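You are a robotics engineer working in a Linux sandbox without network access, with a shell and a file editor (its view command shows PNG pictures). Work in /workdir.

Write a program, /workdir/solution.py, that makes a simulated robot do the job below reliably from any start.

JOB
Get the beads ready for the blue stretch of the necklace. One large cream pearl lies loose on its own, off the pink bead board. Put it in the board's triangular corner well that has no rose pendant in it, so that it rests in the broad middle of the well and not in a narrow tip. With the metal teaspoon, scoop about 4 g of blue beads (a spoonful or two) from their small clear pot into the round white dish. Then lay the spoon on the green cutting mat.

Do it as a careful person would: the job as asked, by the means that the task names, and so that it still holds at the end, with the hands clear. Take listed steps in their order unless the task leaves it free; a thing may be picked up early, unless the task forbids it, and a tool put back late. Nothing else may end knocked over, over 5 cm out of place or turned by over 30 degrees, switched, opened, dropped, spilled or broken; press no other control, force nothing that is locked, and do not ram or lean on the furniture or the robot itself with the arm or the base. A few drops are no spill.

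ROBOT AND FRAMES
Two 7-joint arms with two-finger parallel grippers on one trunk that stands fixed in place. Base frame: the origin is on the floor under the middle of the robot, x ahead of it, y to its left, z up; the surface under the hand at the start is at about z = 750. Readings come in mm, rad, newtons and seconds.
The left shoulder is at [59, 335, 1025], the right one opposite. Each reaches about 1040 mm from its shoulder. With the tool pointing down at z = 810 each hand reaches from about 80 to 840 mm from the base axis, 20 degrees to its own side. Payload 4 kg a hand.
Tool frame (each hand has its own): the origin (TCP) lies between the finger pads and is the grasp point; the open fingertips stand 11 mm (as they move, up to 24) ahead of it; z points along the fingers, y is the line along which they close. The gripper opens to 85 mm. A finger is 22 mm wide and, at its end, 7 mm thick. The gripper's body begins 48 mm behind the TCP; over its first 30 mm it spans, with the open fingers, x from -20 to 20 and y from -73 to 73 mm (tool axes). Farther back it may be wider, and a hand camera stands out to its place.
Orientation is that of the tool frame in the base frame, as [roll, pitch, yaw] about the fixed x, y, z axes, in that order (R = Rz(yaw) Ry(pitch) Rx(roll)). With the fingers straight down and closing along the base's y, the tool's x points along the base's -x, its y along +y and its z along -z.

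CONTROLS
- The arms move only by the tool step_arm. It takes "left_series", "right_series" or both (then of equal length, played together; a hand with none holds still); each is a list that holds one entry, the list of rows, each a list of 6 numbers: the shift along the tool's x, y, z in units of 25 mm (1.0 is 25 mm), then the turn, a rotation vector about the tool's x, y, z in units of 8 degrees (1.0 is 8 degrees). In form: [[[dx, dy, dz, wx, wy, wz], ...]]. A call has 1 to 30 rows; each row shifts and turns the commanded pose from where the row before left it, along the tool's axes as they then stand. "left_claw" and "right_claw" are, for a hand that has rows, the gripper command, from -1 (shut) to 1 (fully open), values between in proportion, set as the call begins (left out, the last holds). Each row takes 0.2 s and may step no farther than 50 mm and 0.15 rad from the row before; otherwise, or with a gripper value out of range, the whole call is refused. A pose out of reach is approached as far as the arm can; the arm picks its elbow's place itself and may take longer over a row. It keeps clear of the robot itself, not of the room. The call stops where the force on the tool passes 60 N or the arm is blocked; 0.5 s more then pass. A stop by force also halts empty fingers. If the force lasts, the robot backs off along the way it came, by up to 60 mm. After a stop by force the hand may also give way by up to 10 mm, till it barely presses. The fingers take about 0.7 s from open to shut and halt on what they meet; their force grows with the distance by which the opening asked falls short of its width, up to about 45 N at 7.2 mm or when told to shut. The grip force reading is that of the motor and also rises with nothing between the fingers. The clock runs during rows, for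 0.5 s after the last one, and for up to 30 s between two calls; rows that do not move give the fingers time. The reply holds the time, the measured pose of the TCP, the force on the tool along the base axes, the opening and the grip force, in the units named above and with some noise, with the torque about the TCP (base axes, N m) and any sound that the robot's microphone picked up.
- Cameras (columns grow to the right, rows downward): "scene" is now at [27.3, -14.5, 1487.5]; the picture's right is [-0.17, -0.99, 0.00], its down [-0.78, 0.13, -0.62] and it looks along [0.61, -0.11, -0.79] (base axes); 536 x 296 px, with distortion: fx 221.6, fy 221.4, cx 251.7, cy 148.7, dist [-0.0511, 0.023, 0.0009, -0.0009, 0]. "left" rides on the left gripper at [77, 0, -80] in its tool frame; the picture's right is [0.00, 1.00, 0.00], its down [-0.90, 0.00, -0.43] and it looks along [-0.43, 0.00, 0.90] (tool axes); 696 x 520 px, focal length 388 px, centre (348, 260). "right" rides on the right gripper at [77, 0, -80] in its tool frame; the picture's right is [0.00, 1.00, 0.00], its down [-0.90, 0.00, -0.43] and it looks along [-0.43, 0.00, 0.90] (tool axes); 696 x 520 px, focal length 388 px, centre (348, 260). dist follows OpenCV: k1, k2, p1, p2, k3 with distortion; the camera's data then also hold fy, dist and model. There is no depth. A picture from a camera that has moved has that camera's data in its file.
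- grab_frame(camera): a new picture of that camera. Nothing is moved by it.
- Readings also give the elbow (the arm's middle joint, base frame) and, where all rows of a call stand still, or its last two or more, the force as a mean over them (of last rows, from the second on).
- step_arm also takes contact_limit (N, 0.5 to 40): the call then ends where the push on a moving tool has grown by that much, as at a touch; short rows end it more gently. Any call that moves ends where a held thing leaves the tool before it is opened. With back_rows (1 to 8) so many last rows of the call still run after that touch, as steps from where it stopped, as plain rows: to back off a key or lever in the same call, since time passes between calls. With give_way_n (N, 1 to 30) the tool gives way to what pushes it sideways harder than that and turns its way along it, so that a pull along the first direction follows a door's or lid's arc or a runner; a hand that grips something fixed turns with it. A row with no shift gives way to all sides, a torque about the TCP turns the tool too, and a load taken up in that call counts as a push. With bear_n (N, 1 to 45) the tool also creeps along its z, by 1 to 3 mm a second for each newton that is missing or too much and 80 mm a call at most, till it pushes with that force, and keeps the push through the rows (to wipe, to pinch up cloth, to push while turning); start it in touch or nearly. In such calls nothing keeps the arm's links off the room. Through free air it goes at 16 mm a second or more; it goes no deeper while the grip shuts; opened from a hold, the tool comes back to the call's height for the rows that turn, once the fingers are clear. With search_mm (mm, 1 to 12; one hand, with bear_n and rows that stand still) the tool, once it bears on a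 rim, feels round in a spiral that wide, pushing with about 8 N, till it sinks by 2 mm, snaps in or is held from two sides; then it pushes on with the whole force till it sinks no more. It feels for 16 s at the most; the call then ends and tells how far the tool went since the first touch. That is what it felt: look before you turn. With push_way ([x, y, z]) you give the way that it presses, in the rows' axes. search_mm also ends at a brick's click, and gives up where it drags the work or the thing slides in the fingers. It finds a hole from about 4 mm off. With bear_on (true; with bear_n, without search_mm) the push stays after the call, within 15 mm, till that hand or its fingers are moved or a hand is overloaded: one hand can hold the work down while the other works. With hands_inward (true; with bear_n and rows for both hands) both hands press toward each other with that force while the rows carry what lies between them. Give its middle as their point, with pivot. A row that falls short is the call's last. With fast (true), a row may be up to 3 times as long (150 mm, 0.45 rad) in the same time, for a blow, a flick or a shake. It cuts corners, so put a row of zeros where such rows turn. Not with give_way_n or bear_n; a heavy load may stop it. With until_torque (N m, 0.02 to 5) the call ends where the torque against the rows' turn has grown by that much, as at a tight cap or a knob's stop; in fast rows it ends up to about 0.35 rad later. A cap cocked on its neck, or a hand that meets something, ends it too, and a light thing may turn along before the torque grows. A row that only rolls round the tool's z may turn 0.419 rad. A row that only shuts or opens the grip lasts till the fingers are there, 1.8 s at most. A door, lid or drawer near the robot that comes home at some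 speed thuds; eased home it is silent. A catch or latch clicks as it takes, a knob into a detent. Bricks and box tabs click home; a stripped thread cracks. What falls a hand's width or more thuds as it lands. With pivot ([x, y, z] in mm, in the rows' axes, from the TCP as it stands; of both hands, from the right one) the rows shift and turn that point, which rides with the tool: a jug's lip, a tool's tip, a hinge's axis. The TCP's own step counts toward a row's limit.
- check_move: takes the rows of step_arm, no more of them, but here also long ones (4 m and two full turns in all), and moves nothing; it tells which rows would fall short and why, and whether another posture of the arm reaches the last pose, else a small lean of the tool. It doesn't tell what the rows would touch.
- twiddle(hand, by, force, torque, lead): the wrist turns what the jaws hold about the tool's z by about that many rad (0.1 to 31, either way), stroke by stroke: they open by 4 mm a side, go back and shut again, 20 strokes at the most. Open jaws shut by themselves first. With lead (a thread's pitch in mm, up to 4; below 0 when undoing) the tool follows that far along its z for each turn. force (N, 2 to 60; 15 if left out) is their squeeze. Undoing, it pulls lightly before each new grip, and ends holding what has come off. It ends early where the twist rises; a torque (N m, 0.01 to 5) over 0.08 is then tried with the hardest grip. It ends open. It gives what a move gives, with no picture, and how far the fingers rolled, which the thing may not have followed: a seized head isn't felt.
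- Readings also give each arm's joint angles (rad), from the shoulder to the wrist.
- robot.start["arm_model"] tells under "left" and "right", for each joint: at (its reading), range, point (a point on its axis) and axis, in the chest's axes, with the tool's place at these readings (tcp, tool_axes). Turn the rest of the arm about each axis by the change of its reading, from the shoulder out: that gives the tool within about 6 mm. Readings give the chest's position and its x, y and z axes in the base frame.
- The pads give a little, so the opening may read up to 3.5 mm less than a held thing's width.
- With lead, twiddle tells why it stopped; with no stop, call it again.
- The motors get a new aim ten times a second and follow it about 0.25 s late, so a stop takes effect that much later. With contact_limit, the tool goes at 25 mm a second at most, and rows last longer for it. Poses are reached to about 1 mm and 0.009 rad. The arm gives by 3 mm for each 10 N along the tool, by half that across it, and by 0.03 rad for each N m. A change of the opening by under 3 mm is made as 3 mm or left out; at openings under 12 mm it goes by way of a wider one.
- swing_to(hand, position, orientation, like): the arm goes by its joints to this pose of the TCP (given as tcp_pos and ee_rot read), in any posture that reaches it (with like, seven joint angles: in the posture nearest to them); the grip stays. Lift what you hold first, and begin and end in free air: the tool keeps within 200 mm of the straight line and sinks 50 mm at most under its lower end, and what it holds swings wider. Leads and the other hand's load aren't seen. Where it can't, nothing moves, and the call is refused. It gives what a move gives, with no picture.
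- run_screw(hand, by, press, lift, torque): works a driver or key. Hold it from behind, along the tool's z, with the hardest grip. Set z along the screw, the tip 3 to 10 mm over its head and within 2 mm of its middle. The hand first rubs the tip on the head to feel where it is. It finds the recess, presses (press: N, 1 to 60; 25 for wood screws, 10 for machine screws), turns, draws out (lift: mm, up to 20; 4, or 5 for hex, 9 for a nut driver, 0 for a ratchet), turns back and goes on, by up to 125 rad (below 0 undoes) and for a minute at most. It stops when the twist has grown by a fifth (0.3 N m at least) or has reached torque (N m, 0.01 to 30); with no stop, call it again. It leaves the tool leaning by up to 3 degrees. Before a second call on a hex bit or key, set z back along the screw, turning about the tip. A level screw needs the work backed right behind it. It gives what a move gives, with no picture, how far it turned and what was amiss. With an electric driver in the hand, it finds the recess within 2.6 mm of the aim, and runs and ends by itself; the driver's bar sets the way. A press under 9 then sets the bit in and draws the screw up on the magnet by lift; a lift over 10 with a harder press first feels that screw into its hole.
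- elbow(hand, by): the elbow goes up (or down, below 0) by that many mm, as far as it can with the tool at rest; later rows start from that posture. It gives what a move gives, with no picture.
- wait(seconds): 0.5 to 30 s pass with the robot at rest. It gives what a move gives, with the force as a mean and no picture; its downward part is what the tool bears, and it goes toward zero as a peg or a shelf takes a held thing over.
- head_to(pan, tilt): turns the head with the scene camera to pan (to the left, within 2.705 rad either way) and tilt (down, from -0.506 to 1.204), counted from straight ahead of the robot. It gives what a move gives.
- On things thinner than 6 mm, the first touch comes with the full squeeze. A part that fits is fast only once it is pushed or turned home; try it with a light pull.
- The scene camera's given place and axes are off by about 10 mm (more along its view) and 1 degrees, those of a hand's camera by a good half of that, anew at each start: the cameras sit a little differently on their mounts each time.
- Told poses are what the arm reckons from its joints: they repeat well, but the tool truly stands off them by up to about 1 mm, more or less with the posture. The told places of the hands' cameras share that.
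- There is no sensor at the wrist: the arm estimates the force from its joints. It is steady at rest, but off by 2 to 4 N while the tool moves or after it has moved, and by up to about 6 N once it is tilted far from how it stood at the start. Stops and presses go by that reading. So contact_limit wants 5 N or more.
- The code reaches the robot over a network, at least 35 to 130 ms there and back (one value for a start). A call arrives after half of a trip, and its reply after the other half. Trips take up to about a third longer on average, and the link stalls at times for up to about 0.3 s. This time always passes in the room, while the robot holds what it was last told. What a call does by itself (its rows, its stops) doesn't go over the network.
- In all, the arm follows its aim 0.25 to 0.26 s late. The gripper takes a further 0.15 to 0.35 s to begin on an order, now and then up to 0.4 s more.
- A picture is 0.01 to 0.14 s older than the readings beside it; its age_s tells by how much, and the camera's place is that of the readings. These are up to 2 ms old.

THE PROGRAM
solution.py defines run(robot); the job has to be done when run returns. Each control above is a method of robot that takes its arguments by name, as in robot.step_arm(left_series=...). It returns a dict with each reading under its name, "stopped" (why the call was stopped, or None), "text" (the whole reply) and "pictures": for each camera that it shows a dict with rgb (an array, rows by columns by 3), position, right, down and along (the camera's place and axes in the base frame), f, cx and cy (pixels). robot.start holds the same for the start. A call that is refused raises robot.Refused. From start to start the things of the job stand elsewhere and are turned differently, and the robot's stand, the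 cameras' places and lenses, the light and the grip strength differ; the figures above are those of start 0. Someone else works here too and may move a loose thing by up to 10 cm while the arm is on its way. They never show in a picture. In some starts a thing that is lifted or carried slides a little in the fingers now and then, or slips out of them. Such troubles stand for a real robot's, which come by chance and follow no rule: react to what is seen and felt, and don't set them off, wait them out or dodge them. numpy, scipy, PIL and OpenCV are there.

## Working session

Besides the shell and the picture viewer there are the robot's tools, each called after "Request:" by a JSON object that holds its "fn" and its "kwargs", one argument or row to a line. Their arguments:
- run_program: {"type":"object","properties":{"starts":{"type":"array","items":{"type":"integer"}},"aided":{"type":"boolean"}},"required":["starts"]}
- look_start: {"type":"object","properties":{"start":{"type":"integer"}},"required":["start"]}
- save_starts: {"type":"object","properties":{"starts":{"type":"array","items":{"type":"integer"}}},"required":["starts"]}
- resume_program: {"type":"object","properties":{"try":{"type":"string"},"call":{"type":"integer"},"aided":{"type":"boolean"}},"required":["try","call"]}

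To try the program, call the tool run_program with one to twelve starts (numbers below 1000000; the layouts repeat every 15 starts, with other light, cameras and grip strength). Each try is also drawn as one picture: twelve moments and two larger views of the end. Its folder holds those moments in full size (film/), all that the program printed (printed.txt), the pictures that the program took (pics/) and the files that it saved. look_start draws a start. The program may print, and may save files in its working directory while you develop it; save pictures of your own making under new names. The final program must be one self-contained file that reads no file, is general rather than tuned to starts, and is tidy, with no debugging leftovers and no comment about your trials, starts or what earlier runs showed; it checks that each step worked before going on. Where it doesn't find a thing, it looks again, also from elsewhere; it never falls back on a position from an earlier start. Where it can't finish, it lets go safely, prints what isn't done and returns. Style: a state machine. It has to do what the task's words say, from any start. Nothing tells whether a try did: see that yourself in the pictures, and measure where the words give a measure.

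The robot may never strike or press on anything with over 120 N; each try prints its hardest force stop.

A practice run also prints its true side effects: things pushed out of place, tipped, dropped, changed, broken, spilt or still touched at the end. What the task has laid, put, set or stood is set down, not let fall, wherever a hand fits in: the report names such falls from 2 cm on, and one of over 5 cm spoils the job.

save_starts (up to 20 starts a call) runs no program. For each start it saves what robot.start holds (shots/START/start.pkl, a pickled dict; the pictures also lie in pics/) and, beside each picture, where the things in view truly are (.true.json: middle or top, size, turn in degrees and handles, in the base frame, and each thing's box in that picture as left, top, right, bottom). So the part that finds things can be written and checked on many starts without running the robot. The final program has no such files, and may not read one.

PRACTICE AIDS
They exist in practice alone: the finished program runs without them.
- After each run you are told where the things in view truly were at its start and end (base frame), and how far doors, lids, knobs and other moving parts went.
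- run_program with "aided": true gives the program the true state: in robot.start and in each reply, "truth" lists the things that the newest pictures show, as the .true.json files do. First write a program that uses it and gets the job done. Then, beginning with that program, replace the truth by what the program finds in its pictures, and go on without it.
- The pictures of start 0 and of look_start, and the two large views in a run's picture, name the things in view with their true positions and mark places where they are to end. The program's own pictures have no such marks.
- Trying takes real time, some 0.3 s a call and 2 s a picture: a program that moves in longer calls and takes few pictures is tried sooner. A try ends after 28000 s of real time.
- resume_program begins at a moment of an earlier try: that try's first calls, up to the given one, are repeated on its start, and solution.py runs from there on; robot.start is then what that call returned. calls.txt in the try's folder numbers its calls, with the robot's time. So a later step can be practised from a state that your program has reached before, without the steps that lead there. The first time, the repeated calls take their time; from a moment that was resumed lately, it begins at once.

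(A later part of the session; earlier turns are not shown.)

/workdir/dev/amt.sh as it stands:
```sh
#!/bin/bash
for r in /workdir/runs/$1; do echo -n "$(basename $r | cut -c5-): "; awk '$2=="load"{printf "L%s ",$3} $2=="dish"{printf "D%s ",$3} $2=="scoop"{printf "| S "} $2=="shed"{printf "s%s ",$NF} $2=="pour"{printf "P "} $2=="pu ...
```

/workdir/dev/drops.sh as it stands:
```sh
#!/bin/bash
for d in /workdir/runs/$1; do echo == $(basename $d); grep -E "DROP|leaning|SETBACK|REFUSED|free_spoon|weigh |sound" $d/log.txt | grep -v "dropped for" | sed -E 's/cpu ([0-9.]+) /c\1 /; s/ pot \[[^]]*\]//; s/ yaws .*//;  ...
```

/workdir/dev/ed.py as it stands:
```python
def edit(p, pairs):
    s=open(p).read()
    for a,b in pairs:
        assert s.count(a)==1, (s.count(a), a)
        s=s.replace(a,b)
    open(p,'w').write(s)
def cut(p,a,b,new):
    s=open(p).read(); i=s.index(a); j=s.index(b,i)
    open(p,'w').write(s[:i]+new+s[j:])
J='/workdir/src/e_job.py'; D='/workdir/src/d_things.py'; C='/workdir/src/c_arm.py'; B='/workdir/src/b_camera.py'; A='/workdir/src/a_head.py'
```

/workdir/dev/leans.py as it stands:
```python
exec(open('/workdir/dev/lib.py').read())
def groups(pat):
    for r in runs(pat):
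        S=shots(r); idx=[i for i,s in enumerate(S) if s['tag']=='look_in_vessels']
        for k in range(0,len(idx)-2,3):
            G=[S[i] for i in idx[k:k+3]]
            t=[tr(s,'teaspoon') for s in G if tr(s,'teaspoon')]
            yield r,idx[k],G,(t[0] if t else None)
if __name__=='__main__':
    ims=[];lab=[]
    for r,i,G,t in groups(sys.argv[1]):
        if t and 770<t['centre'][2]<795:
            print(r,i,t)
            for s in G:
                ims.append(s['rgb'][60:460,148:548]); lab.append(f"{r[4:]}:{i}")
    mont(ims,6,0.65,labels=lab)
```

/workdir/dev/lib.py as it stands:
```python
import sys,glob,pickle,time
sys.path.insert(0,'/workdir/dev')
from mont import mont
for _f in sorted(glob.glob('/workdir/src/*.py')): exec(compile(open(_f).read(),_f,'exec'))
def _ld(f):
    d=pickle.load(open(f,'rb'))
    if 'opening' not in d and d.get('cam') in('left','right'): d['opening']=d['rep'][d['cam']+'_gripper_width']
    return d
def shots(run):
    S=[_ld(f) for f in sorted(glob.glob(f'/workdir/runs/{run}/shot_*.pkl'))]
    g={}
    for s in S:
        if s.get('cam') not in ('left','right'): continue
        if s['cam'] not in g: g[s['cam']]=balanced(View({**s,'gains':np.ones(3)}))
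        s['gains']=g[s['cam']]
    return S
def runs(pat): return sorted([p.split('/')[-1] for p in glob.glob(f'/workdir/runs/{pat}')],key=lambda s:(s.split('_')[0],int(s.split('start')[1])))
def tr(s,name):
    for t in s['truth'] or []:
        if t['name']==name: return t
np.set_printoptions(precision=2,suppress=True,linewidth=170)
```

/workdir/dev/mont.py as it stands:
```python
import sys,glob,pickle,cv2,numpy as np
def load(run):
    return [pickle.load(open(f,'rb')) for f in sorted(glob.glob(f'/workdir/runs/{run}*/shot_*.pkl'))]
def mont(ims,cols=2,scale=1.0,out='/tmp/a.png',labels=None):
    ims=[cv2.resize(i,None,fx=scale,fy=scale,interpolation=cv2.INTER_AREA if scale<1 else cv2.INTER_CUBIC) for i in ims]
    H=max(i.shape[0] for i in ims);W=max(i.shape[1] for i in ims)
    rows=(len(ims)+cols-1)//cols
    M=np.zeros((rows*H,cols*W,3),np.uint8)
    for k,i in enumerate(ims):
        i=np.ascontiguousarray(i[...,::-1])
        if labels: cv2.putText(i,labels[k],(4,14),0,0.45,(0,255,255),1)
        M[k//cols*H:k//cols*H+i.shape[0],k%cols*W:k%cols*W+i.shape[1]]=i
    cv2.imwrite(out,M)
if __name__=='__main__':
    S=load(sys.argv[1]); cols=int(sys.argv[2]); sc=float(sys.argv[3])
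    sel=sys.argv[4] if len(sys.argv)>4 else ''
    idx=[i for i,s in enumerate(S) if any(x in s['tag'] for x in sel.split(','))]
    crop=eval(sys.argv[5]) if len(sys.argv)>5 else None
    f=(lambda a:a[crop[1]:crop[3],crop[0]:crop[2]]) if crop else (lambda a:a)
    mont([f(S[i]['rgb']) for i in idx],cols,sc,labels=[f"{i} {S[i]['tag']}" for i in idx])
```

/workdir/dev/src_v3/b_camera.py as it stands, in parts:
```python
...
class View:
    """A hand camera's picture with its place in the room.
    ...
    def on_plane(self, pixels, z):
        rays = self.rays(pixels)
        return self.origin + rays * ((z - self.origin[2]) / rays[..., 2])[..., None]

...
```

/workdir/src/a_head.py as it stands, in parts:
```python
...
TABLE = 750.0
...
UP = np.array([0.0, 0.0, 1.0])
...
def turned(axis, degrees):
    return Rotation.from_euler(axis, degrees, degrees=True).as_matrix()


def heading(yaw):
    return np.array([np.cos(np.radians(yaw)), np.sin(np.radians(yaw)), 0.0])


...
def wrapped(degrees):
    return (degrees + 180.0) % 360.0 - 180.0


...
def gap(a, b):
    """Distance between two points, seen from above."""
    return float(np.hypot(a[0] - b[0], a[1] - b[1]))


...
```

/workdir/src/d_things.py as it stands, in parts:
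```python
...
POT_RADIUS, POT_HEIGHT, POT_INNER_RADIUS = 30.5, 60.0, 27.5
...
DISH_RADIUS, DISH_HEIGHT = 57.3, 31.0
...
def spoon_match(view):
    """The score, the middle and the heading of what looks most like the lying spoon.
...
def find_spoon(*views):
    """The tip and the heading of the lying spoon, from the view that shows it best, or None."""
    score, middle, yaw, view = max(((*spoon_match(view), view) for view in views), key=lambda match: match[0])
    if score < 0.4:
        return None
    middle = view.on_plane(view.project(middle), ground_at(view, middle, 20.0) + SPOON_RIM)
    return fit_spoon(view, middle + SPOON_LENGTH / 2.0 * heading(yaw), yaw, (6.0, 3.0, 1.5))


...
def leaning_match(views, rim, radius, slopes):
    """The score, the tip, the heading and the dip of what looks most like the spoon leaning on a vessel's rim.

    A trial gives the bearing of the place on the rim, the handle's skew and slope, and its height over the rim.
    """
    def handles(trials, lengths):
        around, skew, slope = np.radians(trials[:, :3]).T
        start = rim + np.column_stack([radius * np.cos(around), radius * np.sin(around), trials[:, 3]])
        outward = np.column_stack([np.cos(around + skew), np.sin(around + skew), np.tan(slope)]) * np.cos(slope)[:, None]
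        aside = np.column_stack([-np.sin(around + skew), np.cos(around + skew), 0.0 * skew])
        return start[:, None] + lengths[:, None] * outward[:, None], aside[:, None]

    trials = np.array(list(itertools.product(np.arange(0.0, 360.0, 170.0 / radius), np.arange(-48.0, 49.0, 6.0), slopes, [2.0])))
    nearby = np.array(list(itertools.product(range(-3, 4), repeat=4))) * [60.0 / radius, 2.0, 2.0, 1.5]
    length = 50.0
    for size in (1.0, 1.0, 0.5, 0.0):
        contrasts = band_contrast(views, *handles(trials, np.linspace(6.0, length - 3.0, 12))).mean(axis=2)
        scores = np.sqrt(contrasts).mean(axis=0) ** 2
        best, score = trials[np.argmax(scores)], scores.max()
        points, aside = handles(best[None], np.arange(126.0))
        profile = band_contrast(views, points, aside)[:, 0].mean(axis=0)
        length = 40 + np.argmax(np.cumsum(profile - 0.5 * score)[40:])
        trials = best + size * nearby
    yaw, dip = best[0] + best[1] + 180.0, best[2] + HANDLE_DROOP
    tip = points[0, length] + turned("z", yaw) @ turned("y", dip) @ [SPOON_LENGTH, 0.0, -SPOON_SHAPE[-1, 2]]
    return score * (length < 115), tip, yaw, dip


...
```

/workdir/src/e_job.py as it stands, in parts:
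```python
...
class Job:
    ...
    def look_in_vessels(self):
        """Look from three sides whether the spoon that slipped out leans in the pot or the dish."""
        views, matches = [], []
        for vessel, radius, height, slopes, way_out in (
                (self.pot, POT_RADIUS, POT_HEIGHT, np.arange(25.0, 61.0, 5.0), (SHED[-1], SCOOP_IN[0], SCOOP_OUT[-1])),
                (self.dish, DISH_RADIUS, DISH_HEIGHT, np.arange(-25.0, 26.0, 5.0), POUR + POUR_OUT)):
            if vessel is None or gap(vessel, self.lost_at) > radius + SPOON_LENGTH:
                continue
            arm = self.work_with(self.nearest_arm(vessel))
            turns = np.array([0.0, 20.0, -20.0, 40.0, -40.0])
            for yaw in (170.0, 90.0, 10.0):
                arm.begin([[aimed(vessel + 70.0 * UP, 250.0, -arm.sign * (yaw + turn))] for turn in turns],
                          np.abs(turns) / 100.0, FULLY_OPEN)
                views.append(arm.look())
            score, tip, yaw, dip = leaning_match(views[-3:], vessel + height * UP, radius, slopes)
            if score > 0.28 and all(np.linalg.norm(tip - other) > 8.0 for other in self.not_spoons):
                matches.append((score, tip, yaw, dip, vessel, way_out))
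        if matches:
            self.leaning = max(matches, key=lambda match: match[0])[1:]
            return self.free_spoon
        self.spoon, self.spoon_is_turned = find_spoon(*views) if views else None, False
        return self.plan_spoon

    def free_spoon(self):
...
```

Request:
{"fn": "run_program", "kwargs": {
  "starts": [2,13,7,9,10,14],
  "aided": true
}}

```text
start 2: the program ran to its end; ended at 512 s after 305 calls; force stops 0; side effects: none; picture: runs/030_start2/film.png
truly, at the start (base frame, mm): 8 mm cream pearl bead middle [500.0, -160.0, 754.0], turned -90.0 degrees; bead board corner well top [644.0, -92.0, 755.0], turned -90.0 degrees; teaspoon middle [481.0, 440.0, 757.0], turned 57.0 degrees; pot of blue beads middle [470.0, 74.0, 780.0], turned 87.0 degrees; sorting dish middle [345.0, 124.0, 766.0], turned -16.0 degrees; cutting mat middle [768.0, 0.0, 751.0], turned -90.0 degrees; beading line spool middle [721.0, 216.0, 773.0], turned -90.0 degrees; 8 mm pink pearl bead middle [747.0, -235.0, 758.0], turned -122.0 degrees; rose pendant middle [630.0, 65.0, 769.0], turned -90.0 degrees; gold eye pin middle [716.0, -6.0, 756.0], turned -90.0 degrees; 8 mm purple pearl bead middle [750.0, -284.0, 758.0], turned -86.0 degrees; 8 mm purple pearl bead middle [747.0, -293.0, 758.0], turned -171.0 degrees; bead design board middle [766.0, -7.0, 759.0], turned -90.0 degrees; 10 mm pink pearl bead middle [787.0, -253.0, 759.0], turned -88.0 degrees; 10 mm pink pearl bead middle [792.0, -238.0, 759.0], turned -43.0 degrees; 10 mm pink pearl bead middle [799.0, -230.0, 759.0], turned -167.0 degrees
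truly, at the end (base frame, mm): bead board corner well top [645.0, -93.0, 755.0], turned -90.0 degrees; teaspoon middle [646.0, 226.0, 760.0], turned 46.0 degrees; pot of blue beads middle [468.0, 80.0, 780.0], turned 85.0 degrees; sorting dish middle [345.0, 124.0, 766.0], turned -16.0 degrees; cutting mat middle [768.0, 0.0, 751.0], turned -90.0 degrees; gift box lid middle [600.0, 820.0, 758.0], turned -94.0 degrees; gift box middle [640.0, 700.0, 764.0], turned -84.0 degrees; kitchen scale tare button middle [609.0, -846.0, 769.0], slid to -0.0 (shut 0.0, open 2.0)
truly, parts that move: 4 mm silver ring lid turns from 0 (shut) to 105 (open) degrees: -0 at the start, -0 to -0 on the way, -0 at the end; 4 mm gold ring lid turns from 0 (shut) to 105 (open) degrees: -0 at the start, -0 to -0 on the way, -0 at the end; 5 mm silver ring lid turns from 0 (shut) to 105 (open) degrees: -0 at the start, -0 to -0 on the way, -0 at the end; 5 mm gold ring lid turns from 0 (shut) to 105 (open) degrees: -0 at the start, -0 to -0 on the way, -0 at the end; 6 mm silver ring lid turns from 0 (shut) to 105 (open) degrees: -0 at the start, -0 to -0 on the way, -0 at the end; 6 mm gold ring lid turns from 0 (shut) to 105 (open) degrees: -0 at the start, -0 to -0 on the way, -0 at the end; 7 mm silver ring lid turns from 0 (shut) to 105 (open) degrees: -0 at the start, -0 to -0 on the way, -0 at the end; beading line end turns from 0 (shut) to 150 (open) degrees: 0 at the start, 0 to 0 on the way, 0 at the end
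scoop: dropped for practice
pour: dropped for practice
The job is done; the dish holds 16 beads, about 3.7 g.

start 13: the program ran to its end; ended at 508 s after 293 calls; force stops 0; side effects: none; picture: runs/030_start13/film.png
truly, at the start (base frame, mm): 8 mm cream pearl bead middle [550.0, -210.0, 754.0], turned -90.0 degrees; bead board corner well top [694.0, -142.0, 755.0], turned -90.0 degrees; teaspoon middle [491.0, 348.0, 757.0], turned -10.0 degrees; pot of blue beads middle [534.0, -27.0, 780.0], turned -6.0 degrees; sorting dish middle [490.0, 90.0, 766.0], turned -90.0 degrees; cutting mat middle [818.0, -50.0, 751.0], turned -90.0 degrees; cream pearl bead middle [693.0, -65.0, 766.0], turned -93.0 degrees; cream pearl bead middle [694.0, -48.0, 766.0], turned -162.0 degrees; gold lobster clasp middle [721.0, -74.0, 766.0], turned -76.0 degrees; cream pearl bead middle [699.0, -26.0, 766.0], turned -77.0 degrees; rose pendant middle [680.0, 15.0, 769.0], turned -90.0 degrees; gold eye pin middle [763.0, -62.0, 756.0], turned 84.0 degrees; gold head pin middle [756.0, -45.0, 756.0], turned -102.0 degrees; gold eye pin middle [766.0, -57.0, 756.0], turned -90.0 degrees; gold head pin middle [772.0, -54.0, 756.0], turned -86.0 degrees; gold head pin middle [776.0, -58.0, 756.0], turned -91.0 degrees
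truly, at the end (base frame, mm): bead board corner well top [694.0, -145.0, 755.0], turned -89.0 degrees; teaspoon middle [666.0, 161.0, 760.0], turned 60.0 degrees; pot of blue beads middle [533.0, -27.0, 780.0], turned -7.0 degrees; sorting dish middle [490.0, 90.0, 766.0], turned -90.0 degrees; cutting mat middle [818.0, -50.0, 751.0], turned -90.0 degrees
truly, parts that move: 4 mm silver ring lid turns from 0 (shut) to 105 (open) degrees: -0 at the start, -0 to -0 on the way, -0 at the end; 4 mm gold ring lid turns from 0 (shut) to 105 (open) degrees: -0 at the start, -0 to -0 on the way, -0 at the end; 5 mm silver ring lid turns from 0 (shut) to 105 (open) degrees: -0 at the start, -0 to -0 on the way, -0 at the end; 5 mm gold ring lid turns from 0 (shut) to 105 (open) degrees: -0 at the start, -0 to -0 on the way, -0 at the end; 6 mm silver ring lid turns from 0 (shut) to 105 (open) degrees: -0 at the start, -0 to -0 on the way, -0 at the end; 6 mm gold ring lid turns from 0 (shut) to 105 (open) degrees: -0 at the start, -0 to -0 on the way, -0 at the end; beading line end turns from 0 (shut) to 150 (open) degrees: 0 at the start, 0 to 0 on the way, 0 at the end
take_spoon: the spoon is not where it was seen
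scoop: dropped for practice
pour: dropped for practice
The job is done; the dish holds 16 beads, about 3.7 g.

start 7: the program ran to its end; ended at 600 s after 349 calls; force stops 0; side effects: none; picture: runs/030_start7/film.png
truly, at the start (base frame, mm): 8 mm cream pearl bead middle [550.0, -210.0, 754.0], turned -90.0 degrees; bead board corner well top [694.0, -142.0, 755.0], turned -90.0 degrees; teaspoon middle [430.0, 320.0, 757.0], turned -70.0 degrees; pot of blue beads middle [530.0, -11.0, 780.0], turned 13.0 degrees; sorting dish middle [381.0, 49.0, 766.0], turned 9.0 degrees; cutting mat middle [818.0, -50.0, 751.0], turned -90.0 degrees; rose pendant middle [680.0, 16.0, 769.0], turned -90.0 degrees; beading line spool middle [771.0, 166.0, 773.0], turned -90.0 degrees; gold eye pin middle [766.0, -56.0, 756.0], turned -90.0 degrees; 4 mm silver ring lid middle [819.0, 123.0, 767.0], turned to -0.0 degrees (shut 0.0, open 105.0); gold head pin middle [772.0, -54.0, 756.0], turned -86.0 degrees; 4 mm gold ring lid middle [819.0, 91.0, 767.0], turned to -0.0 degrees (shut 0.0, open 105.0); 5 mm silver ring lid middle [839.0, 124.0, 767.0], turned to -0.0 degrees (shut 0.0, open 105.0); 8 mm purple pearl bead middle [800.0, -334.0, 758.0], turned -86.0 degrees; 5 mm gold ring lid middle [840.0, 90.0, 767.0], turned to -0.0 degrees (shut 0.0, open 105.0); bead design board middle [816.0, -57.0, 759.0], turned -90.0 degrees
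truly, at the end (base frame, mm): 8 mm cream pearl bead middle [694.0, -144.0, 759.0], turned -89.0 degrees; bead board corner well top [694.0, -143.0, 755.0], turned -90.0 degrees; teaspoon middle [681.0, 144.0, 760.0], turned -45.0 degrees; pot of blue beads middle [530.0, -5.0, 780.0], turned 9.0 degrees; sorting dish middle [382.0, 51.0, 766.0], turned 9.0 degrees; cutting mat middle [818.0, -50.0, 751.0], turned -90.0 degrees
truly, parts that move: 4 mm silver ring lid turns from 0 (shut) to 105 (open) degrees: -0 at the start, -0 to -0 on the way, -0 at the end; 4 mm gold ring lid turns from 0 (shut) to 105 (open) degrees: -0 at the start, -0 to -0 on the way, -0 at the end; 5 mm silver ring lid turns from 0 (shut) to 105 (open) degrees: -0 at the start, -0 to -0 on the way, -0 at the end; 5 mm gold ring lid turns from 0 (shut) to 105 (open) degrees: -0 at the start, -0 to -0 on the way, -0 at the end; 6 mm silver ring lid turns from 0 (shut) to 105 (open) degrees: -0 at the start, -0 to -0 on the way, -0 at the end; 6 mm gold ring lid turns from 0 (shut) to 105 (open) degrees: -0 at the start, -0 to -0 on the way, -0 at the end; 7 mm silver ring lid turns from 0 (shut) to 105 (open) degrees: -0 at the start, -0 to -0 on the way, -0 at the end; beading line end turns from 0 (shut) to 150 (open) degrees: 0 at the start, 0 to 0 on the way, 0 at the end
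aim_at_pot: stopped in row 5 (left hand): the held thing left the tool; the commanded pose is now the measured one
scoop: dropped for practice
put_back: stopped in row 9 (left hand): the held thing left the tool; the commanded pose is now the measured one
check_load: the spoon has turned on its side
pour: dropped for practice
The job is done; the dish holds 19 beads, about 4.4 g.

start 9: the program ran to its end; ended at 569 s after 355 calls; force stops 0; side effects: none; picture: runs/030_start9/film.png
truly, at the start (base frame, mm): 8 mm cream pearl bead middle [500.0, -260.0, 754.0], turned -90.0 degrees; bead board corner well top [644.0, -192.0, 755.0], turned -90.0 degrees; teaspoon middle [328.0, 354.0, 757.0], turned -144.0 degrees; pot of blue beads middle [342.0, -87.0, 780.0], turned 19.0 degrees; sorting dish middle [394.0, 48.0, 766.0], turned -169.0 degrees; cutting mat middle [768.0, -100.0, 751.0], turned -90.0 degrees; pliers middle [628.0, -538.0, 758.0], turned -20.0 degrees; rose pendant middle [630.0, -35.0, 769.0], turned -90.0 degrees; 8 mm purple pearl bead middle [750.0, -384.0, 758.0], turned -86.0 degrees; 8 mm purple pearl bead middle [754.0, -399.0, 758.0], turned -43.0 degrees; 8 mm purple pearl bead middle [756.0, -407.0, 758.0], turned -139.0 degrees; beading line spool middle [721.0, 116.0, 773.0], turned -90.0 degrees; 10 mm pink pearl bead middle [787.0, -353.0, 759.0], turned -88.0 degrees; 10 mm pink pearl bead middle [792.0, -338.0, 759.0], turned -43.0 degrees; 10 mm pink pearl bead middle [799.0, -330.0, 759.0], turned -167.0 degrees; 10 mm green pearl bead middle [786.0, -394.0, 759.0], turned -129.0 degrees
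truly, at the end (base frame, mm): bead board corner well top [645.0, -194.0, 755.0], turned -89.0 degrees; teaspoon middle [630.0, 127.0, 760.0], turned 45.0 degrees; pot of blue beads middle [344.0, -90.0, 780.0], turned 20.0 degrees; sorting dish middle [394.0, 48.0, 766.0], turned -169.0 degrees; cutting mat middle [768.0, -100.0, 751.0], turned -90.0 degrees; gift box lid middle [600.0, 720.0, 758.0], turned -94.0 degrees
truly, parts that move: 4 mm silver ring lid turns from 0 (shut) to 105 (open) degrees: -0 at the start, -0 to -0 on the way, -0 at the end; 4 mm gold ring lid turns from 0 (shut) to 105 (open) degrees: -0 at the start, -0 to -0 on the way, -0 at the end; 5 mm silver ring lid turns from 0 (shut) to 105 (open) degrees: -0 at the start, -0 to -0 on the way, -0 at the end; 5 mm gold ring lid turns from 0 (shut) to 105 (open) degrees: -0 at the start, -0 to -0 on the way, -0 at the end; 6 mm silver ring lid turns from 0 (shut) to 105 (open) degrees: -0 at the start, -0 to -0 on the way, -0 at the end; 6 mm gold ring lid turns from 0 (shut) to 105 (open) degrees: -0 at the start, -0 to -0 on the way, -0 at the end; 7 mm silver ring lid turns from 0 (shut) to 105 (open) degrees: -0 at the start, -0 to -0 on the way, -0 at the end; beading line end turns from 0 (shut) to 150 (open) degrees: 0 at the start, 0 to 0 on the way, 0 at the end
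take_spoon: stopped in row 6 (left hand): the held thing left the tool; the commanded pose is now the measured one
take_spoon: the spoon is not where it was seen
scoop: dropped for practice
weigh: dropped for practice
free_spoon: the fingers missed
free_spoon: the fingers missed
The job is done; the dish holds 16 beads, about 3.7 g.

start 10: the program ran to its end; ended at 556 s after 329 calls; force stops 0; side effects: none; picture: runs/030_start10/film.png
truly, at the start (base frame, mm): 8 mm cream pearl bead middle [600.0, -160.0, 754.0], turned -90.0 degrees; bead board corner well top [744.0, -92.0, 755.0], turned -90.0 degrees; teaspoon middle [429.0, 60.0, 757.0], turned -100.0 degrees; pot of blue beads middle [432.0, -181.0, 780.0], turned 105.0 degrees; sorting dish middle [566.0, 56.0, 766.0], turned -173.0 degrees; cutting mat middle [868.0, 0.0, 751.0], turned -90.0 degrees; pliers middle [728.0, -438.0, 758.0], turned -20.0 degrees; rose pendant middle [730.0, 65.0, 769.0], turned -90.0 degrees
truly, at the end (base frame, mm): 8 mm cream pearl bead middle [742.0, -93.0, 759.0], turned -90.0 degrees; bead board corner well top [744.0, -93.0, 755.0], turned -89.0 degrees; teaspoon middle [730.0, 195.0, 760.0], turned -45.0 degrees; pot of blue beads middle [433.0, -181.0, 780.0], turned 108.0 degrees; sorting dish middle [539.0, 69.0, 766.0], turned -168.0 degrees; cutting mat middle [868.0, 0.0, 751.0], turned -90.0 degrees
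truly, parts that move: 4 mm silver ring lid turns from 0 (shut) to 105 (open) degrees: -0 at the start, -0 to -0 on the way, -0 at the end; 4 mm gold ring lid turns from 0 (shut) to 105 (open) degrees: -0 at the start, -0 to -0 on the way, -0 at the end; 5 mm silver ring lid turns from 0 (shut) to 105 (open) degrees: -0 at the start, -0 to -0 on the way, -0 at the end; 5 mm gold ring lid turns from 0 (shut) to 105 (open) degrees: -0 at the start, -0 to -0 on the way, -0 at the end; 6 mm silver ring lid turns from 0 (shut) to 105 (open) degrees: -0 at the start, -0 to -0 on the way, -0 at the end; 6 mm gold ring lid turns from 0 (shut) to 105 (open) degrees: -0 at the start, -0 to -0 on the way, -0 at the end; 7 mm silver ring lid turns from 0 (shut) to 105 (open) degrees: -0 at the start, -0 to -0 on the way, -0 at the end; beading line end turns from 0 (shut) to 150 (open) degrees: 0 at the start, 0 to 0 on the way, -0 at the end
scoop: dropped for practice
weigh: dropped for practice
shift_spoon: the spoon is not where it was seen
shift_spoon: the spoon is not where it was seen
The job is done; the dish holds 16 beads, about 3.7 g.

start 14: the program ran to its end; ended at 636 s after 393 calls; force stops 0; side effects: none; picture: runs/030_start14/film.png
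truly, at the start (base frame, mm): 8 mm cream pearl bead middle [550.0, -160.0, 754.0], turned -90.0 degrees; bead board corner well top [694.0, -92.0, 755.0], turned -90.0 degrees; teaspoon middle [447.0, 290.0, 757.0], turned 169.0 degrees; pot of blue beads middle [437.0, -37.0, 780.0], turned 52.0 degrees; sorting dish middle [522.0, 120.0, 766.0], turned -168.0 degrees; cutting mat middle [818.0, 0.0, 751.0], turned -90.0 degrees; rose pendant middle [680.0, 66.0, 769.0], turned -90.0 degrees; beading line spool middle [771.0, 216.0, 773.0], turned -90.0 degrees; 4 mm silver ring lid middle [819.0, 173.0, 767.0], turned to -0.0 degrees (shut 0.0, open 105.0); 4 mm gold ring lid middle [819.0, 141.0, 767.0], turned to -0.0 degrees (shut 0.0, open 105.0); 5 mm silver ring lid middle [839.0, 174.0, 767.0], turned to -0.0 degrees (shut 0.0, open 105.0); microfibre cloth middle [708.0, 533.0, 753.0], its own corners [[603.0, 631.0, 754.0], [607.0, 434.0, 753.0], [806.0, 438.0, 753.0], [801.0, 635.0, 754.0]], 100% lying open; bangle stand middle [849.0, 318.0, 808.0], turned -90.0 degrees; 5 mm gold ring lid middle [840.0, 140.0, 767.0], turned to -0.0 degrees (shut 0.0, open 105.0)
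truly, at the end (base frame, mm): bead board corner well top [694.0, -93.0, 755.0], turned -90.0 degrees; teaspoon middle [711.0, -180.0, 760.0], turned -1.0 degrees; pot of blue beads middle [435.0, -46.0, 780.0], turned 43.0 degrees; sorting dish middle [522.0, 123.0, 766.0], turned -169.0 degrees; cutting mat middle [818.0, 0.0, 751.0], turned -90.0 degrees
truly, parts that move: 4 mm silver ring lid turns from 0 (shut) to 105 (open) degrees: -0 at the start, -0 to -0 on the way, -0 at the end; 4 mm gold ring lid turns from 0 (shut) to 105 (open) degrees: -0 at the start, -0 to -0 on the way, -0 at the end; 5 mm silver ring lid turns from 0 (shut) to 105 (open) degrees: -0 at the start, -0 to -0 on the way, -0 at the end; 5 mm gold ring lid turns from 0 (shut) to 105 (open) degrees: -0 at the start, -0 to -0 on the way, -0 at the end; 6 mm silver ring lid turns from 0 (shut) to 105 (open) degrees: -0 at the start, -0 to -0 on the way, -0 at the end; 6 mm gold ring lid turns from 0 (shut) to 105 (open) degrees: -0 at the start, -0 to -0 on the way, -0 at the end; 7 mm silver ring lid turns from 0 (shut) to 105 (open) degrees: -0 at the start, -0 to -0 on the way, -0 at the end; beading line end turns from 0 (shut) to 150 (open) degrees: 0 at the start, 0 to 0 on the way, 0 at the end
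scoop: dropped for practice
pour: dropped for practice
free_spoon: stopped in row 5 (left hand): the held thing left the tool; the commanded pose is now the measured one
aim_at_pot: the left hand cannot get there
The job is done; the dish holds 19 beads, about 4.4 g.
```

```bash
cd /workdir && for s in 7 9 10 14; do dev/drops.sh 030_start$s 210; done; dev/amt.sh '030*' | cut -c1-150
```

```text
== 030_start7
 130.4 SETBACK stopped in row 5 (left hand): the held thing left the tool
 179.1 DROP at (17, 57, 8)
 205.4    leaning [0.47999998927116394, [513, -27, 772], 235, 34] [{'centre': [547, 21, 812], 'yaw': -125, 'tilt': 34}]
 222.6    leaning [0.14000000059604645, [377, 4, 774], 362, -7] [{'centre': [546, 20, 812], 'yaw': -125, 'tilt': 35}]
 253.1 free_spoon left c0.2 s32 hold [98, 0, 0, 0] w 8.1 beads 0
 255.8 SETBACK stopped in row 9 (left hand): the held thing left the tool
 306.5 SETBACK the spoon has turned on its side
 328    leaning [0, [561, -1, 790], 223, 65] [{'centre': [521, 132, 757], 'yaw': -136, 'tilt': 18}]
 345.4    leaning [0, [426, 43, 772], 224, -5] [{'centre': [521, 132, 757], 'yaw': -136, 'tilt': 18}]
 380.6 weigh left c0.2 s51 hold [97.4, -0.7, 1.4, -0] w 7.8 beads 0
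 407.4 DROP at (-8, 20, 72)
 435.4    leaning [0, [561, -4, 792], 227, 64] [{'centre': [417, 115, 785], 'yaw': -117, 'tilt': 26}]
 456.4    leaning [0.5799999833106995, [388, 59, 752], 243, 27] [{'centre': [417, 115, 785], 'yaw': -117, 'tilt': 26}]
 483.2 free_spoon left c0.1 s61 hold [98, 0, 0, 0] w 7.8 beads 0
 522.1 weigh left c0.2 s68 hold [98.2, -0.7, 0.4, -0] w 7.8 beads 9
 577.7 weigh left c0.2 s78 hold [80.9, -3.4, -0.3, 0] w 7 beads 19
== 030_start9
 120.5 SETBACK stopped in row 6 (left hand): the held thing left the tool
 133.4 SETBACK the spoon is not where it was seen
 179.7 DROP at above
 206.2    leaning [0.5699999928474426, [335, -100, 765], 216, 42] [{'centre': [375, -69, 814], 'yaw': -147, 'tilt': 38}]
 225.1    leaning [0, [360, 82, 765], 270, 16] [{'centre': [375, -69, 814], 'yaw': -147, 'tilt': 38}]
 257.9 free_spoon right c0.1 s36 hold [98, 0, 0, 0] w 7.6 beads 0
 326.3 DROP at weigh
 332.1 weigh right c0.1 s46 hold [89.4, 2.3, -0, 0] w 0 beads 0
 343.9    leaning [0.30000001192092896, [356, -67, 725], 305, 81] [{'centre': [418, -76, 757], 'yaw': 137, 'tilt': 13}]
 360.5    leaning [0.33000001311302185, [345, 36, 794], 481, -20] [{'centre': [418, -76, 757], 'yaw': 137, 'tilt': 13}]
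 382.7 SETBACK the fingers missed
 382.7 free_spoon right c0.2 s52 w 36 beads 0
 395.3    leaning [0.3100000023841858, [356, -66, 725], 307, 81] [{'centre': [418, -76, 757], 'yaw': 137, 'tilt': 13}]
 411.9    leaning [0.3400000035762787, [345, 34, 791], 481, -19] [{'centre': [418, -76, 757], 'yaw': 137, 'tilt': 13}]
 435 SETBACK the fingers missed
 435 free_spoon right c0.1 s58 w 36 beads 0
 452.9    leaning [0.3100000023841858, [356, -67, 721], 308, 81] [{'centre': [418, -76, 757], 'yaw': 137, 'tilt': 13}]
 469.4    leaning [0.33000001311302185, [344, 36, 790], 481, -17] [{'centre': [418, -76, 757], 'yaw': 137, 'tilt': 13}]
 514.3 weigh right c0.2 s70 hold [96.1, -1.6, -1.6, -0] w 7.6 beads 9
 546.8 weigh right c0.2 s77 hold [91.9, 0.9, -0.2, -0] w 7.1 beads 16
== 030_start10
 129.8 DROP at above
 154.8    leaning [0.5899999737739563, [423, -201, 768], 243, 38] [{'centre': [449, -151, 812], 'yaw': -118, 'tilt': 37}]
 177.8 free_spoon right c0.1 s25 hold [98, 0, 0, 0] w 7.6 beads 0
 251.8 DROP at weigh
 257.6 weigh left c0.1 s35 hold [94.3, -5.4, -0.4, 0] w 0 beads 0
 269.9    leaning [0, [613, 52, 777], 244, -19] [{'centre': [645, 96, 759], 'yaw': -104, 'tilt': 18}]
 338.4 SETBACK the spoon is not where it was seen
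 351.4    leaning [0, [610, 44, 766], 244, -6] [{'centre': [645, 96, 759], 'yaw': -104, 'tilt': 18}]
 389.6 SETBACK the spoon is not where it was seen
 402.5    leaning [0.3100000023841858, [600, 49, 770], 239, -5] [{'centre': [645, 96, 759], 'yaw': -104, 'tilt': 18}]
 430 free_spoon left c0.1 s56 hold [98, -25, 0, 0] w 2.8 beads 0
 472.3 weigh left c0.2 s63 hold [98.5, -3.1, 1.3, 0] w 8.1 beads 9
 536.2 weigh left c0.2 s74 hold [100.5, -2.3, 0.4, 0] w 8.1 beads 16
== 030_start14
 168 DROP at (25, 34, 28)
 192.7    leaning [0.5400000214576721, [430, -49, 747], 232, 54] [{'centre': [452, -19, 808], 'yaw': -131, 'tilt': 49}]
 208.3    leaning [0, [564, 134, 770], 150, 22] [{'centre': [452, -19, 808], 'yaw': -131, 'tilt': 49}]
 244.9 free_spoon right c0.1 s29 hold [110, -20, 0, 0] w 8.4 beads 0
 321 DROP at (-8, 20, 72)
 339    leaning [0.6000000238418579, [516, 128, 758], 257, 23] [{'centre': [533, 192, 784], 'yaw': -103, 'tilt': 25}]
 354.4 SETBACK stopped in row 5 (left hand): the held thing left the tool
 354.4 free_spoon left c0.1 s41 hold [98, 0, 0, 0] w 0 beads 0
 368.6    leaning [0.6000000238418579, [518, 128, 760], 257, 22] [{'centre': [535, 192, 784], 'yaw': -103, 'tilt': 25}]
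 394 free_spoon left c0.1 s44 hold [98, 0, 0, 0] w 8 beads 0
 431.8 weigh left c0.2 s51 hold [94.9, -2.7, 0.7, -0] w 7.6 beads 10
 501.7 weigh left c0.2 s62 hold [95.8, -0.8, 0, -0] w 7.6 beads 12
 505.2 REFUSED swing_to was refused: it found no way there; nothing moved
 507.4 REFUSED swing_to was refused: it found no way there; nothing moved
 509.5 REFUSED swing_to was refused: it found no way there; nothing moved
 511.8 REFUSED swing_to was refused: it found no way there; nothing moved
 513.9 REFUSED swing_to was refused: it found no way there; nothing moved
 515.9 REFUSED swing_to was refused: it found no way there; nothing moved
 517.9 REFUSED swing_to was refused: it found no way there; nothing moved
 519.8 REFUSED swing_to was refused: it found no way there; nothing moved
 519.8 SETBACK the left hand cannot get there
 563.8 weigh left c0.2 s71 hold [84.5, -1.7, 0.1, -0] w 7.1 beads 15
 604.9 weigh left c0.2 s79 hold [80.4, -1.6, -0.3, -0] w 6.7 beads 19
start10: T ~0.0 ! | S PB T | S L10 L0 P ~0.0 ! ! SH ! SH ~2.8 PB T T L0 D8 D9 | S L10 s36.0 L12 s38.5 L12 s41.0 L7 P L0 P D16 D16  end 556.3
start13: SH ! T T ~0.0 ! | S PB T | S L12 ~0.0 ! P PB T L6 L0 P D12 D12 | S L12 s39.0 L6 L0 P D15 D16  end 508.2
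start14: SH T ~0.0 ! | S sw ~8.0 PB sw T T | S L10 ~0.0 ! P ~0.0 ! ~7.6 PB T L0 D10 D9 | S L16 s36.0 L10 s38.5 L9 s41.0 L9 s43.5 L2 L0 P D11 D12 ! L0 
start2: T ~0.0 ! | S sw PB T | S L10 ~0.0 ! P sw ~7.2 ~6.7 PB T L2 L0 P D11 D11 ~7.2 | S L10 s37.5 L4 L0 P D15 D15 | S L10 s43.0 L7 s45.5 L2 L0 P D16 
start7: T ~0.0 ! T ~0.0 ! | S ~0.0 ! PB T ~0.4 | S ! T L0 D0 D0 | S L10 ~7.0 ~6.7 ~0.0 ! P PB T L0 D9 D9 | S L10 s36.0 L9 L1 ~7.0 L0 P D18 D19  end 60
start9: ~0.0 ! T ! T T ~7.6 | S ~7.1 | S ~0.0 ! | S sw ~7.1 PB T ~7.1 | S L9 L0 P ~0.0 ! ! ! sw T L0 D9 D9 ~7.1 | S L9 L0 P D16 D16  end 568.6
```

```bash
cd /workdir && cat > /tmp/t.py <<'E'
exec(open('/workdir/dev/lib.py').read())
ims=[];lab=[]
for r,idx in (('030_start9',range(46,52)),('030_start10',list(range(34,46))+[55,56])):
    S=shots(r)
    for i in idx:
        s=S[i]; v=View(s,s['mount']); m=spoon_match(v); d=tr(s,'sorting dish')
        print(r,i,s['tag'],round(float(m[0]),2),m[1],m[2], d and d['centre'])
        ims.append(s['rgb']); lab.append(f"{r[9:]}:{i} {s['tag'][:8]}")
mont(ims,5,0.45,labels=lab)
E
python /tmp/t.py
```

```text
030_start9 46 look_in_vessels 0.67 [414.89 -76.99 760.  ] 136.0 [394.0, 48.0, 766.0]
030_start9 47 look_in_vessels 0.74 [415.36 -74.63 760.  ] 140.0 [394.0, 48.0, 766.0]
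030_start9 48 look_in_vessels 0.79 [417.64 -76.43 760.  ] 140.0 [394.0, 48.0, 766.0]
030_start9 49 look_in_vessels 0.75 [415.48 -73.39 760.  ] 136.0 [394.0, 48.0, 766.0]
030_start9 50 look_in_vessels 0.3 [363.93  -6.18 760.  ] 296.0 [394.0, 48.0, 766.0]
030_start9 51 look_in_vessels 0.67 [420.47 -75.12 760.  ] 140.0 [394.0, 48.0, 766.0]
030_start10 34 weigh 0.33 [638.88  47.69 760.  ] 244.0 [566.0, 56.0, 766.0]
030_start10 35 look_in_vessels 0.27 [640.52 165.76 760.  ] 272.0 [565.0, 56.0, 766.0]
030_start10 36 look_in_vessels 0.29 [367.16 -23.72 760.  ] 264.0 [565.0, 56.0, 766.0]
030_start10 37 look_in_vessels 0.37 [645.14  95.83 760.  ] 252.0 [565.0, 56.0, 766.0]
030_start10 38 plan_spoon 0.26 [641.39  96.27 760.  ] 256.0 [565.0, 56.0, 766.0]
030_start10 39 plan_spoon 0.37 [361.35 498.46 760.  ] 268.0 [565.0, 56.0, 766.0]
030_start10 40 plan_spoon 0.36 [ 360.91 -508.04  760.  ] 96.0 [565.0, 56.0, 766.0]
030_start10 41 plan_spoon 0.24 [706.99 304.79 760.  ] 188.0 [565.0, 56.0, 766.0]
030_start10 42 plan_spoon 0.35 [ 736.08 -423.93  760.  ] 332.0 [565.0, 56.0, 766.0]
030_start10 43 plan_spoon 0.42 [643.98  94.98 760.  ] 80.0 [565.0, 56.0, 766.0]
030_start10 44 shift_spoon 0.36 [644.34  97.06 760.  ] 252.0 [565.0, 56.0, 766.0]
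030_start10 45 look_in_vessels 0.26 [643.05 -58.42 760.  ] 88.0 [565.0, 56.0, 766.0]
030_start10 55 look_in_vessels 0.36 [644.34  93.15 760.  ] 252.0 [565.0, 56.0, 766.0]
030_start10 56 take_spoon 0.46 [737.85 199.05 760.  ] 332.0 [539.0, 69.0, 766.0]
```

View /tmp/a.png

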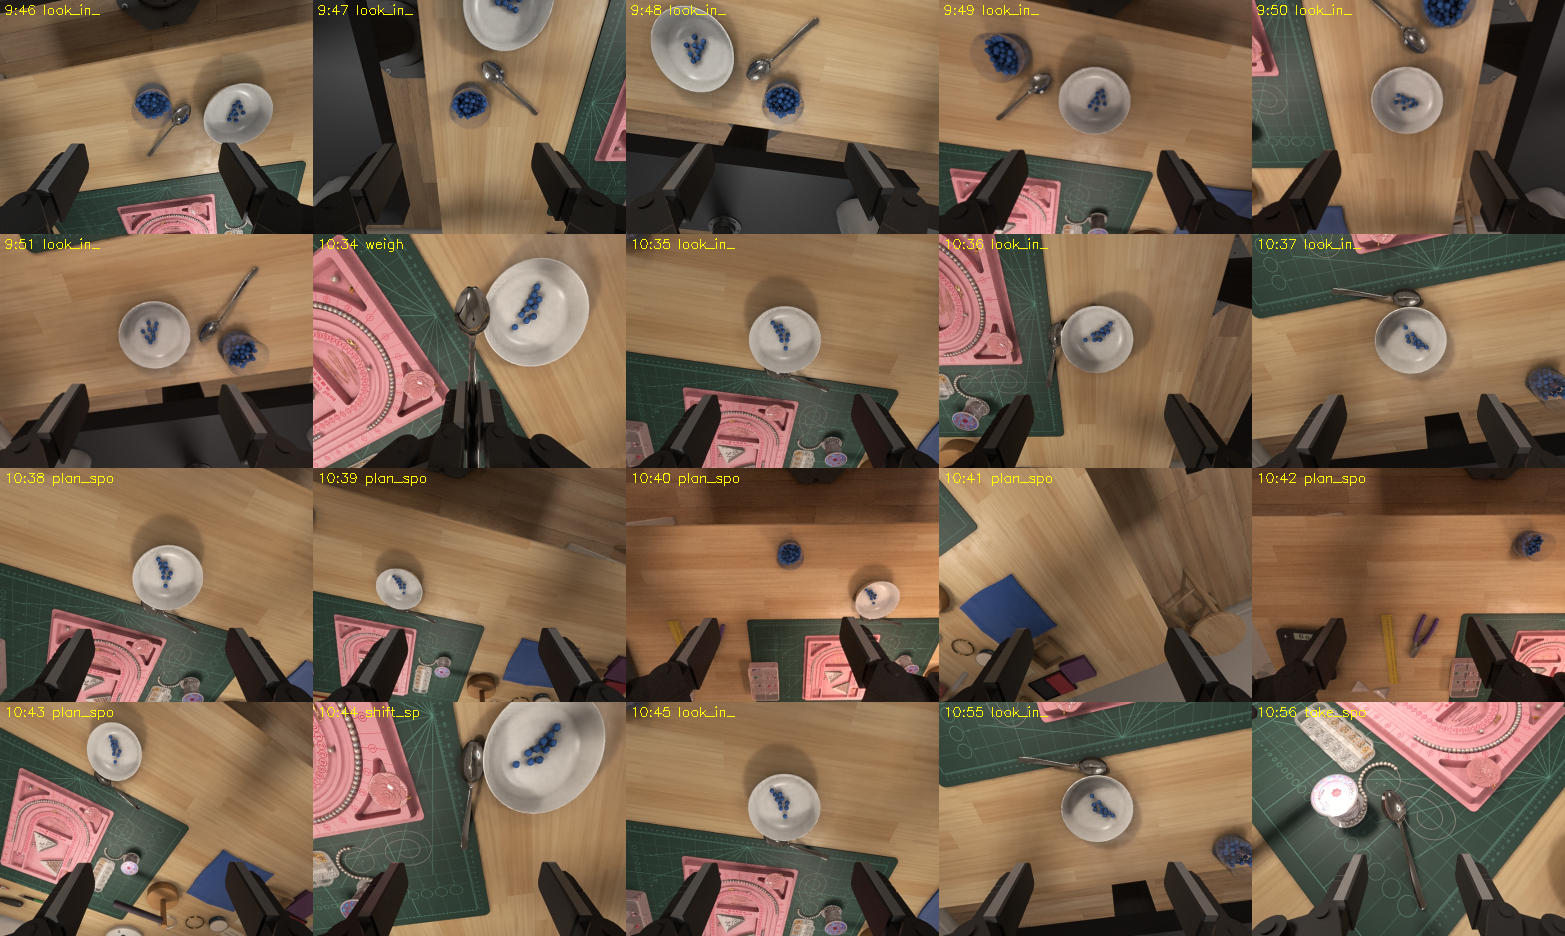

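```bash
cd /workdir && cat > /tmp/t.py <<'E'
exec(open('/workdir/dev/lib.py').read())
out=[];keep=[]
for r in runs('02[4-9]*')+runs('030*'):
    S=shots(r)
    for i,s in enumerate(S):
        if s['tag']=='check_spoon':
            t=tr(s,'teaspoon'); v=View(s,s['mount']); m=spoon_match(v)
            ok=gap(m[1],t['centre'])<12 and abs(wrapped(m[2]-t['yaw']))<15
            out.append(f"{m[0]:.2f}{'' if ok else 'X'}"); keep.append(s)
print(' '.join(sorted(out)))
pickle.dump(keep,open('/tmp/matshots.pkl','wb'))
E
python /tmp/t.py
```

```text
0.50 0.51 0.51 0.52 0.55 0.55 0.56 0.60 0.60 0.61 0.61 0.62 0.62 0.62 0.64 0.64 0.64 0.64 0.65 0.66 0.66 0.67 0.67 0.67 0.67 0.68 0.68 0.68 0.68 0.68 0.68 0.68 0.68 0.68 0.69 0.69 0.69 0.70 0.70 0.70 0.71 0.72 0.73 0.74 0.74 0.75 0.75 0.75 0.76 0.77 0.77 0.77 0.78 0.78 0.89
```

```bash
cd /workdir && cat > /tmp/e.py <<'E'
exec(open('/workdir/dev/ed.py').read())
edit(D,[('''    return score * (length < 115), tip, yaw, dip
''','''    is_possible = length < 115 and -5.0 < best[3] < 12.0 and tip[2] > TABLE - 12.0
    return score * is_possible, tip, yaw, dip
'''),
('    if score < 0.4:\n','    if score < np.interp(view.origin[2] - TABLE, (300.0, 400.0), (0.33, 0.4)):\n')])
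edit(J,[('''        if matches:
            self.leaning = max(matches, key=lambda match: match[0])[1:]
            return self.free_spoon
        self.spoon, self.spoon_is_turned = find_spoon(*views) if views else None, False
        return self.plan_spoon
''','''        # Only a spoon that lies flat appears at the same place of the table from two sides.
        lying = [spoon for spoon in map(find_spoon, views) if spoon is not None]
        agreed = [one for one, other in itertools.combinations(lying, 2) if gap(one[0], other[0]) < 8.0]
        if matches and not agreed:
            self.leaning = max(matches, key=lambda match: match[0])[1:]
            return self.free_spoon
        self.spoon, self.spoon_is_turned = next(iter(agreed + lying), None), False
        return self.plan_spoon
''')])
E
python /tmp/e.py; cat > dev/leans3.py <<'E'
exec(open('/workdir/dev/leans.py').read().split("if __name__")[0])
n={}
for r,i,G,t in groups(sys.argv[1]):
    n[r]=n.get(r,0)+1
    if n[r]>5: continue
    V=[View(s,s['mount']) for s in G]; st=G[0]['state']
    c=V[0].on_plane(V[0].middle,820.)
    isp=gap(c,st['pot'])<gap(c,st['dish'])
    ves,rad,h,d=(st['pot'],POT_RADIUS,POT_HEIGHT,np.arange(25,61,5.)) if isp else (st['dish'],DISH_RADIUS,DISH_HEIGHT,np.arange(-25,26,5.))
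    sc,tip,yaw,dip=leaning_match(V,ves+h*UP,rad,d)
    R=turned('z',yaw)@turned('y',dip)
    e=np.linalg.norm(tip+R@[-70,0,-1]-t['centre']) if t else -1
    ly=[s for s in map(find_spoon,V) if s is not None]
    g=min([gap(a[0],b[0]) for a,b in itertools.combinations(ly,2)],default=99)
    good=sum(gap(s[0]-70*heading(s[1]),t['centre'])<8 for s in ly) if t else 0
    print(f"{'lean' if t and t['centre'][2]>770 else 'FLAT'}:{'P' if isp else 'D'}{sc:.2f}/{e:.0f}/n{len(ly)}ok{good}g{g:.0f}",end='  ',flush=True)
print()
E
python dev/leans3.py '02[89]*'; python dev/leans3.py '030*'
```

```text
lean:P0.60/3/n2ok0g92  lean:P0.63/6/n1ok0g99  lean:D0.52/2/n0ok0g99  lean:D0.53/7/n0ok0g99  lean:P0.57/7/n1ok0g99  FLAT:D0.00/242/n3ok3g3  FLAT:D0.00/242/n3ok2g3  lean:P0.59/4/n1ok0g99  lean:P0.16/91/n1ok1g99  lean:P0.51/4/n0ok0g99  FLAT:D0.10/224/n3ok2g1  lean:P0.58/7/n0ok0g99  lean:D0.60/1/n1ok0g99  lean:P0.34/8/n1ok0g99  lean:P0.36/5/n0ok0g99  FLAT:D0.00/85/n3ok3g2  lean:D0.52/3/n0ok0g99  lean:P0.56/2/n2ok0g76  lean:D0.60/2/n0ok0g99  lean:P0.43/3/n1ok0g99  lean:P0.22/112/n2ok1g141  lean:D0.62/2/n3ok1g19  lean:P0.46/7/n0ok0g99  lean:P0.00/61/n0ok0g99  lean:P0.24/60/n0ok0g99  lean:P0.00/70/n0ok0g99  lean:P0.00/67/n0ok0g99  lean:P0.61/3/n0ok0g99  lean:D0.61/1/n2ok0g366  lean:P0.49/5/n1ok0g99  lean:D0.59/2/n0ok0g99  lean:P0.54/6/n1ok0g99  lean:D0.58/2/n1ok0g99  lean:P0.52/3/n1ok0g99  lean:P0.26/75/n0ok0g99  lean:P0.27/75/n0ok0g99  lean:P0.00/92/n0ok0g99  lean:P0.25/63/n0ok0g99  
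lean:P0.46/7/n0ok0g99  lean:D0.21/200/n0ok0g99  lean:P0.23/62/n0ok0g99  lean:D0.51/2/n0ok0g99  lean:P0.48/2/n0ok0g99  lean:D0.14/243/n0ok0g99  FLAT:P0.00/161/n2ok2g2  FLAT:D0.00/62/n2ok2g1  lean:P0.00/203/n1ok0g99  lean:P0.57/4/n0ok0g99  lean:D0.00/222/n0ok0g99  FLAT:P0.00/80/n3ok3g0  FLAT:D0.33/69/n2ok2g2  FLAT:P0.00/81/n3ok3g0  lean:P0.59/2/n2ok0g81  FLAT:D0.00/17/n1ok1g99  FLAT:D0.00/11/n1ok1g99  FLAT:D0.31/16/n1ok1g99  lean:P0.58/5/n1ok0g99  lean:D0.28/51/n0ok0g99  lean:D0.61/1/n0ok0g99  lean:P0.54/7/n0ok0g99  lean:D0.00/208/n0ok0g99  lean:D0.60/2/n1ok0g99  lean:D0.60/2/n1ok0g99  
```

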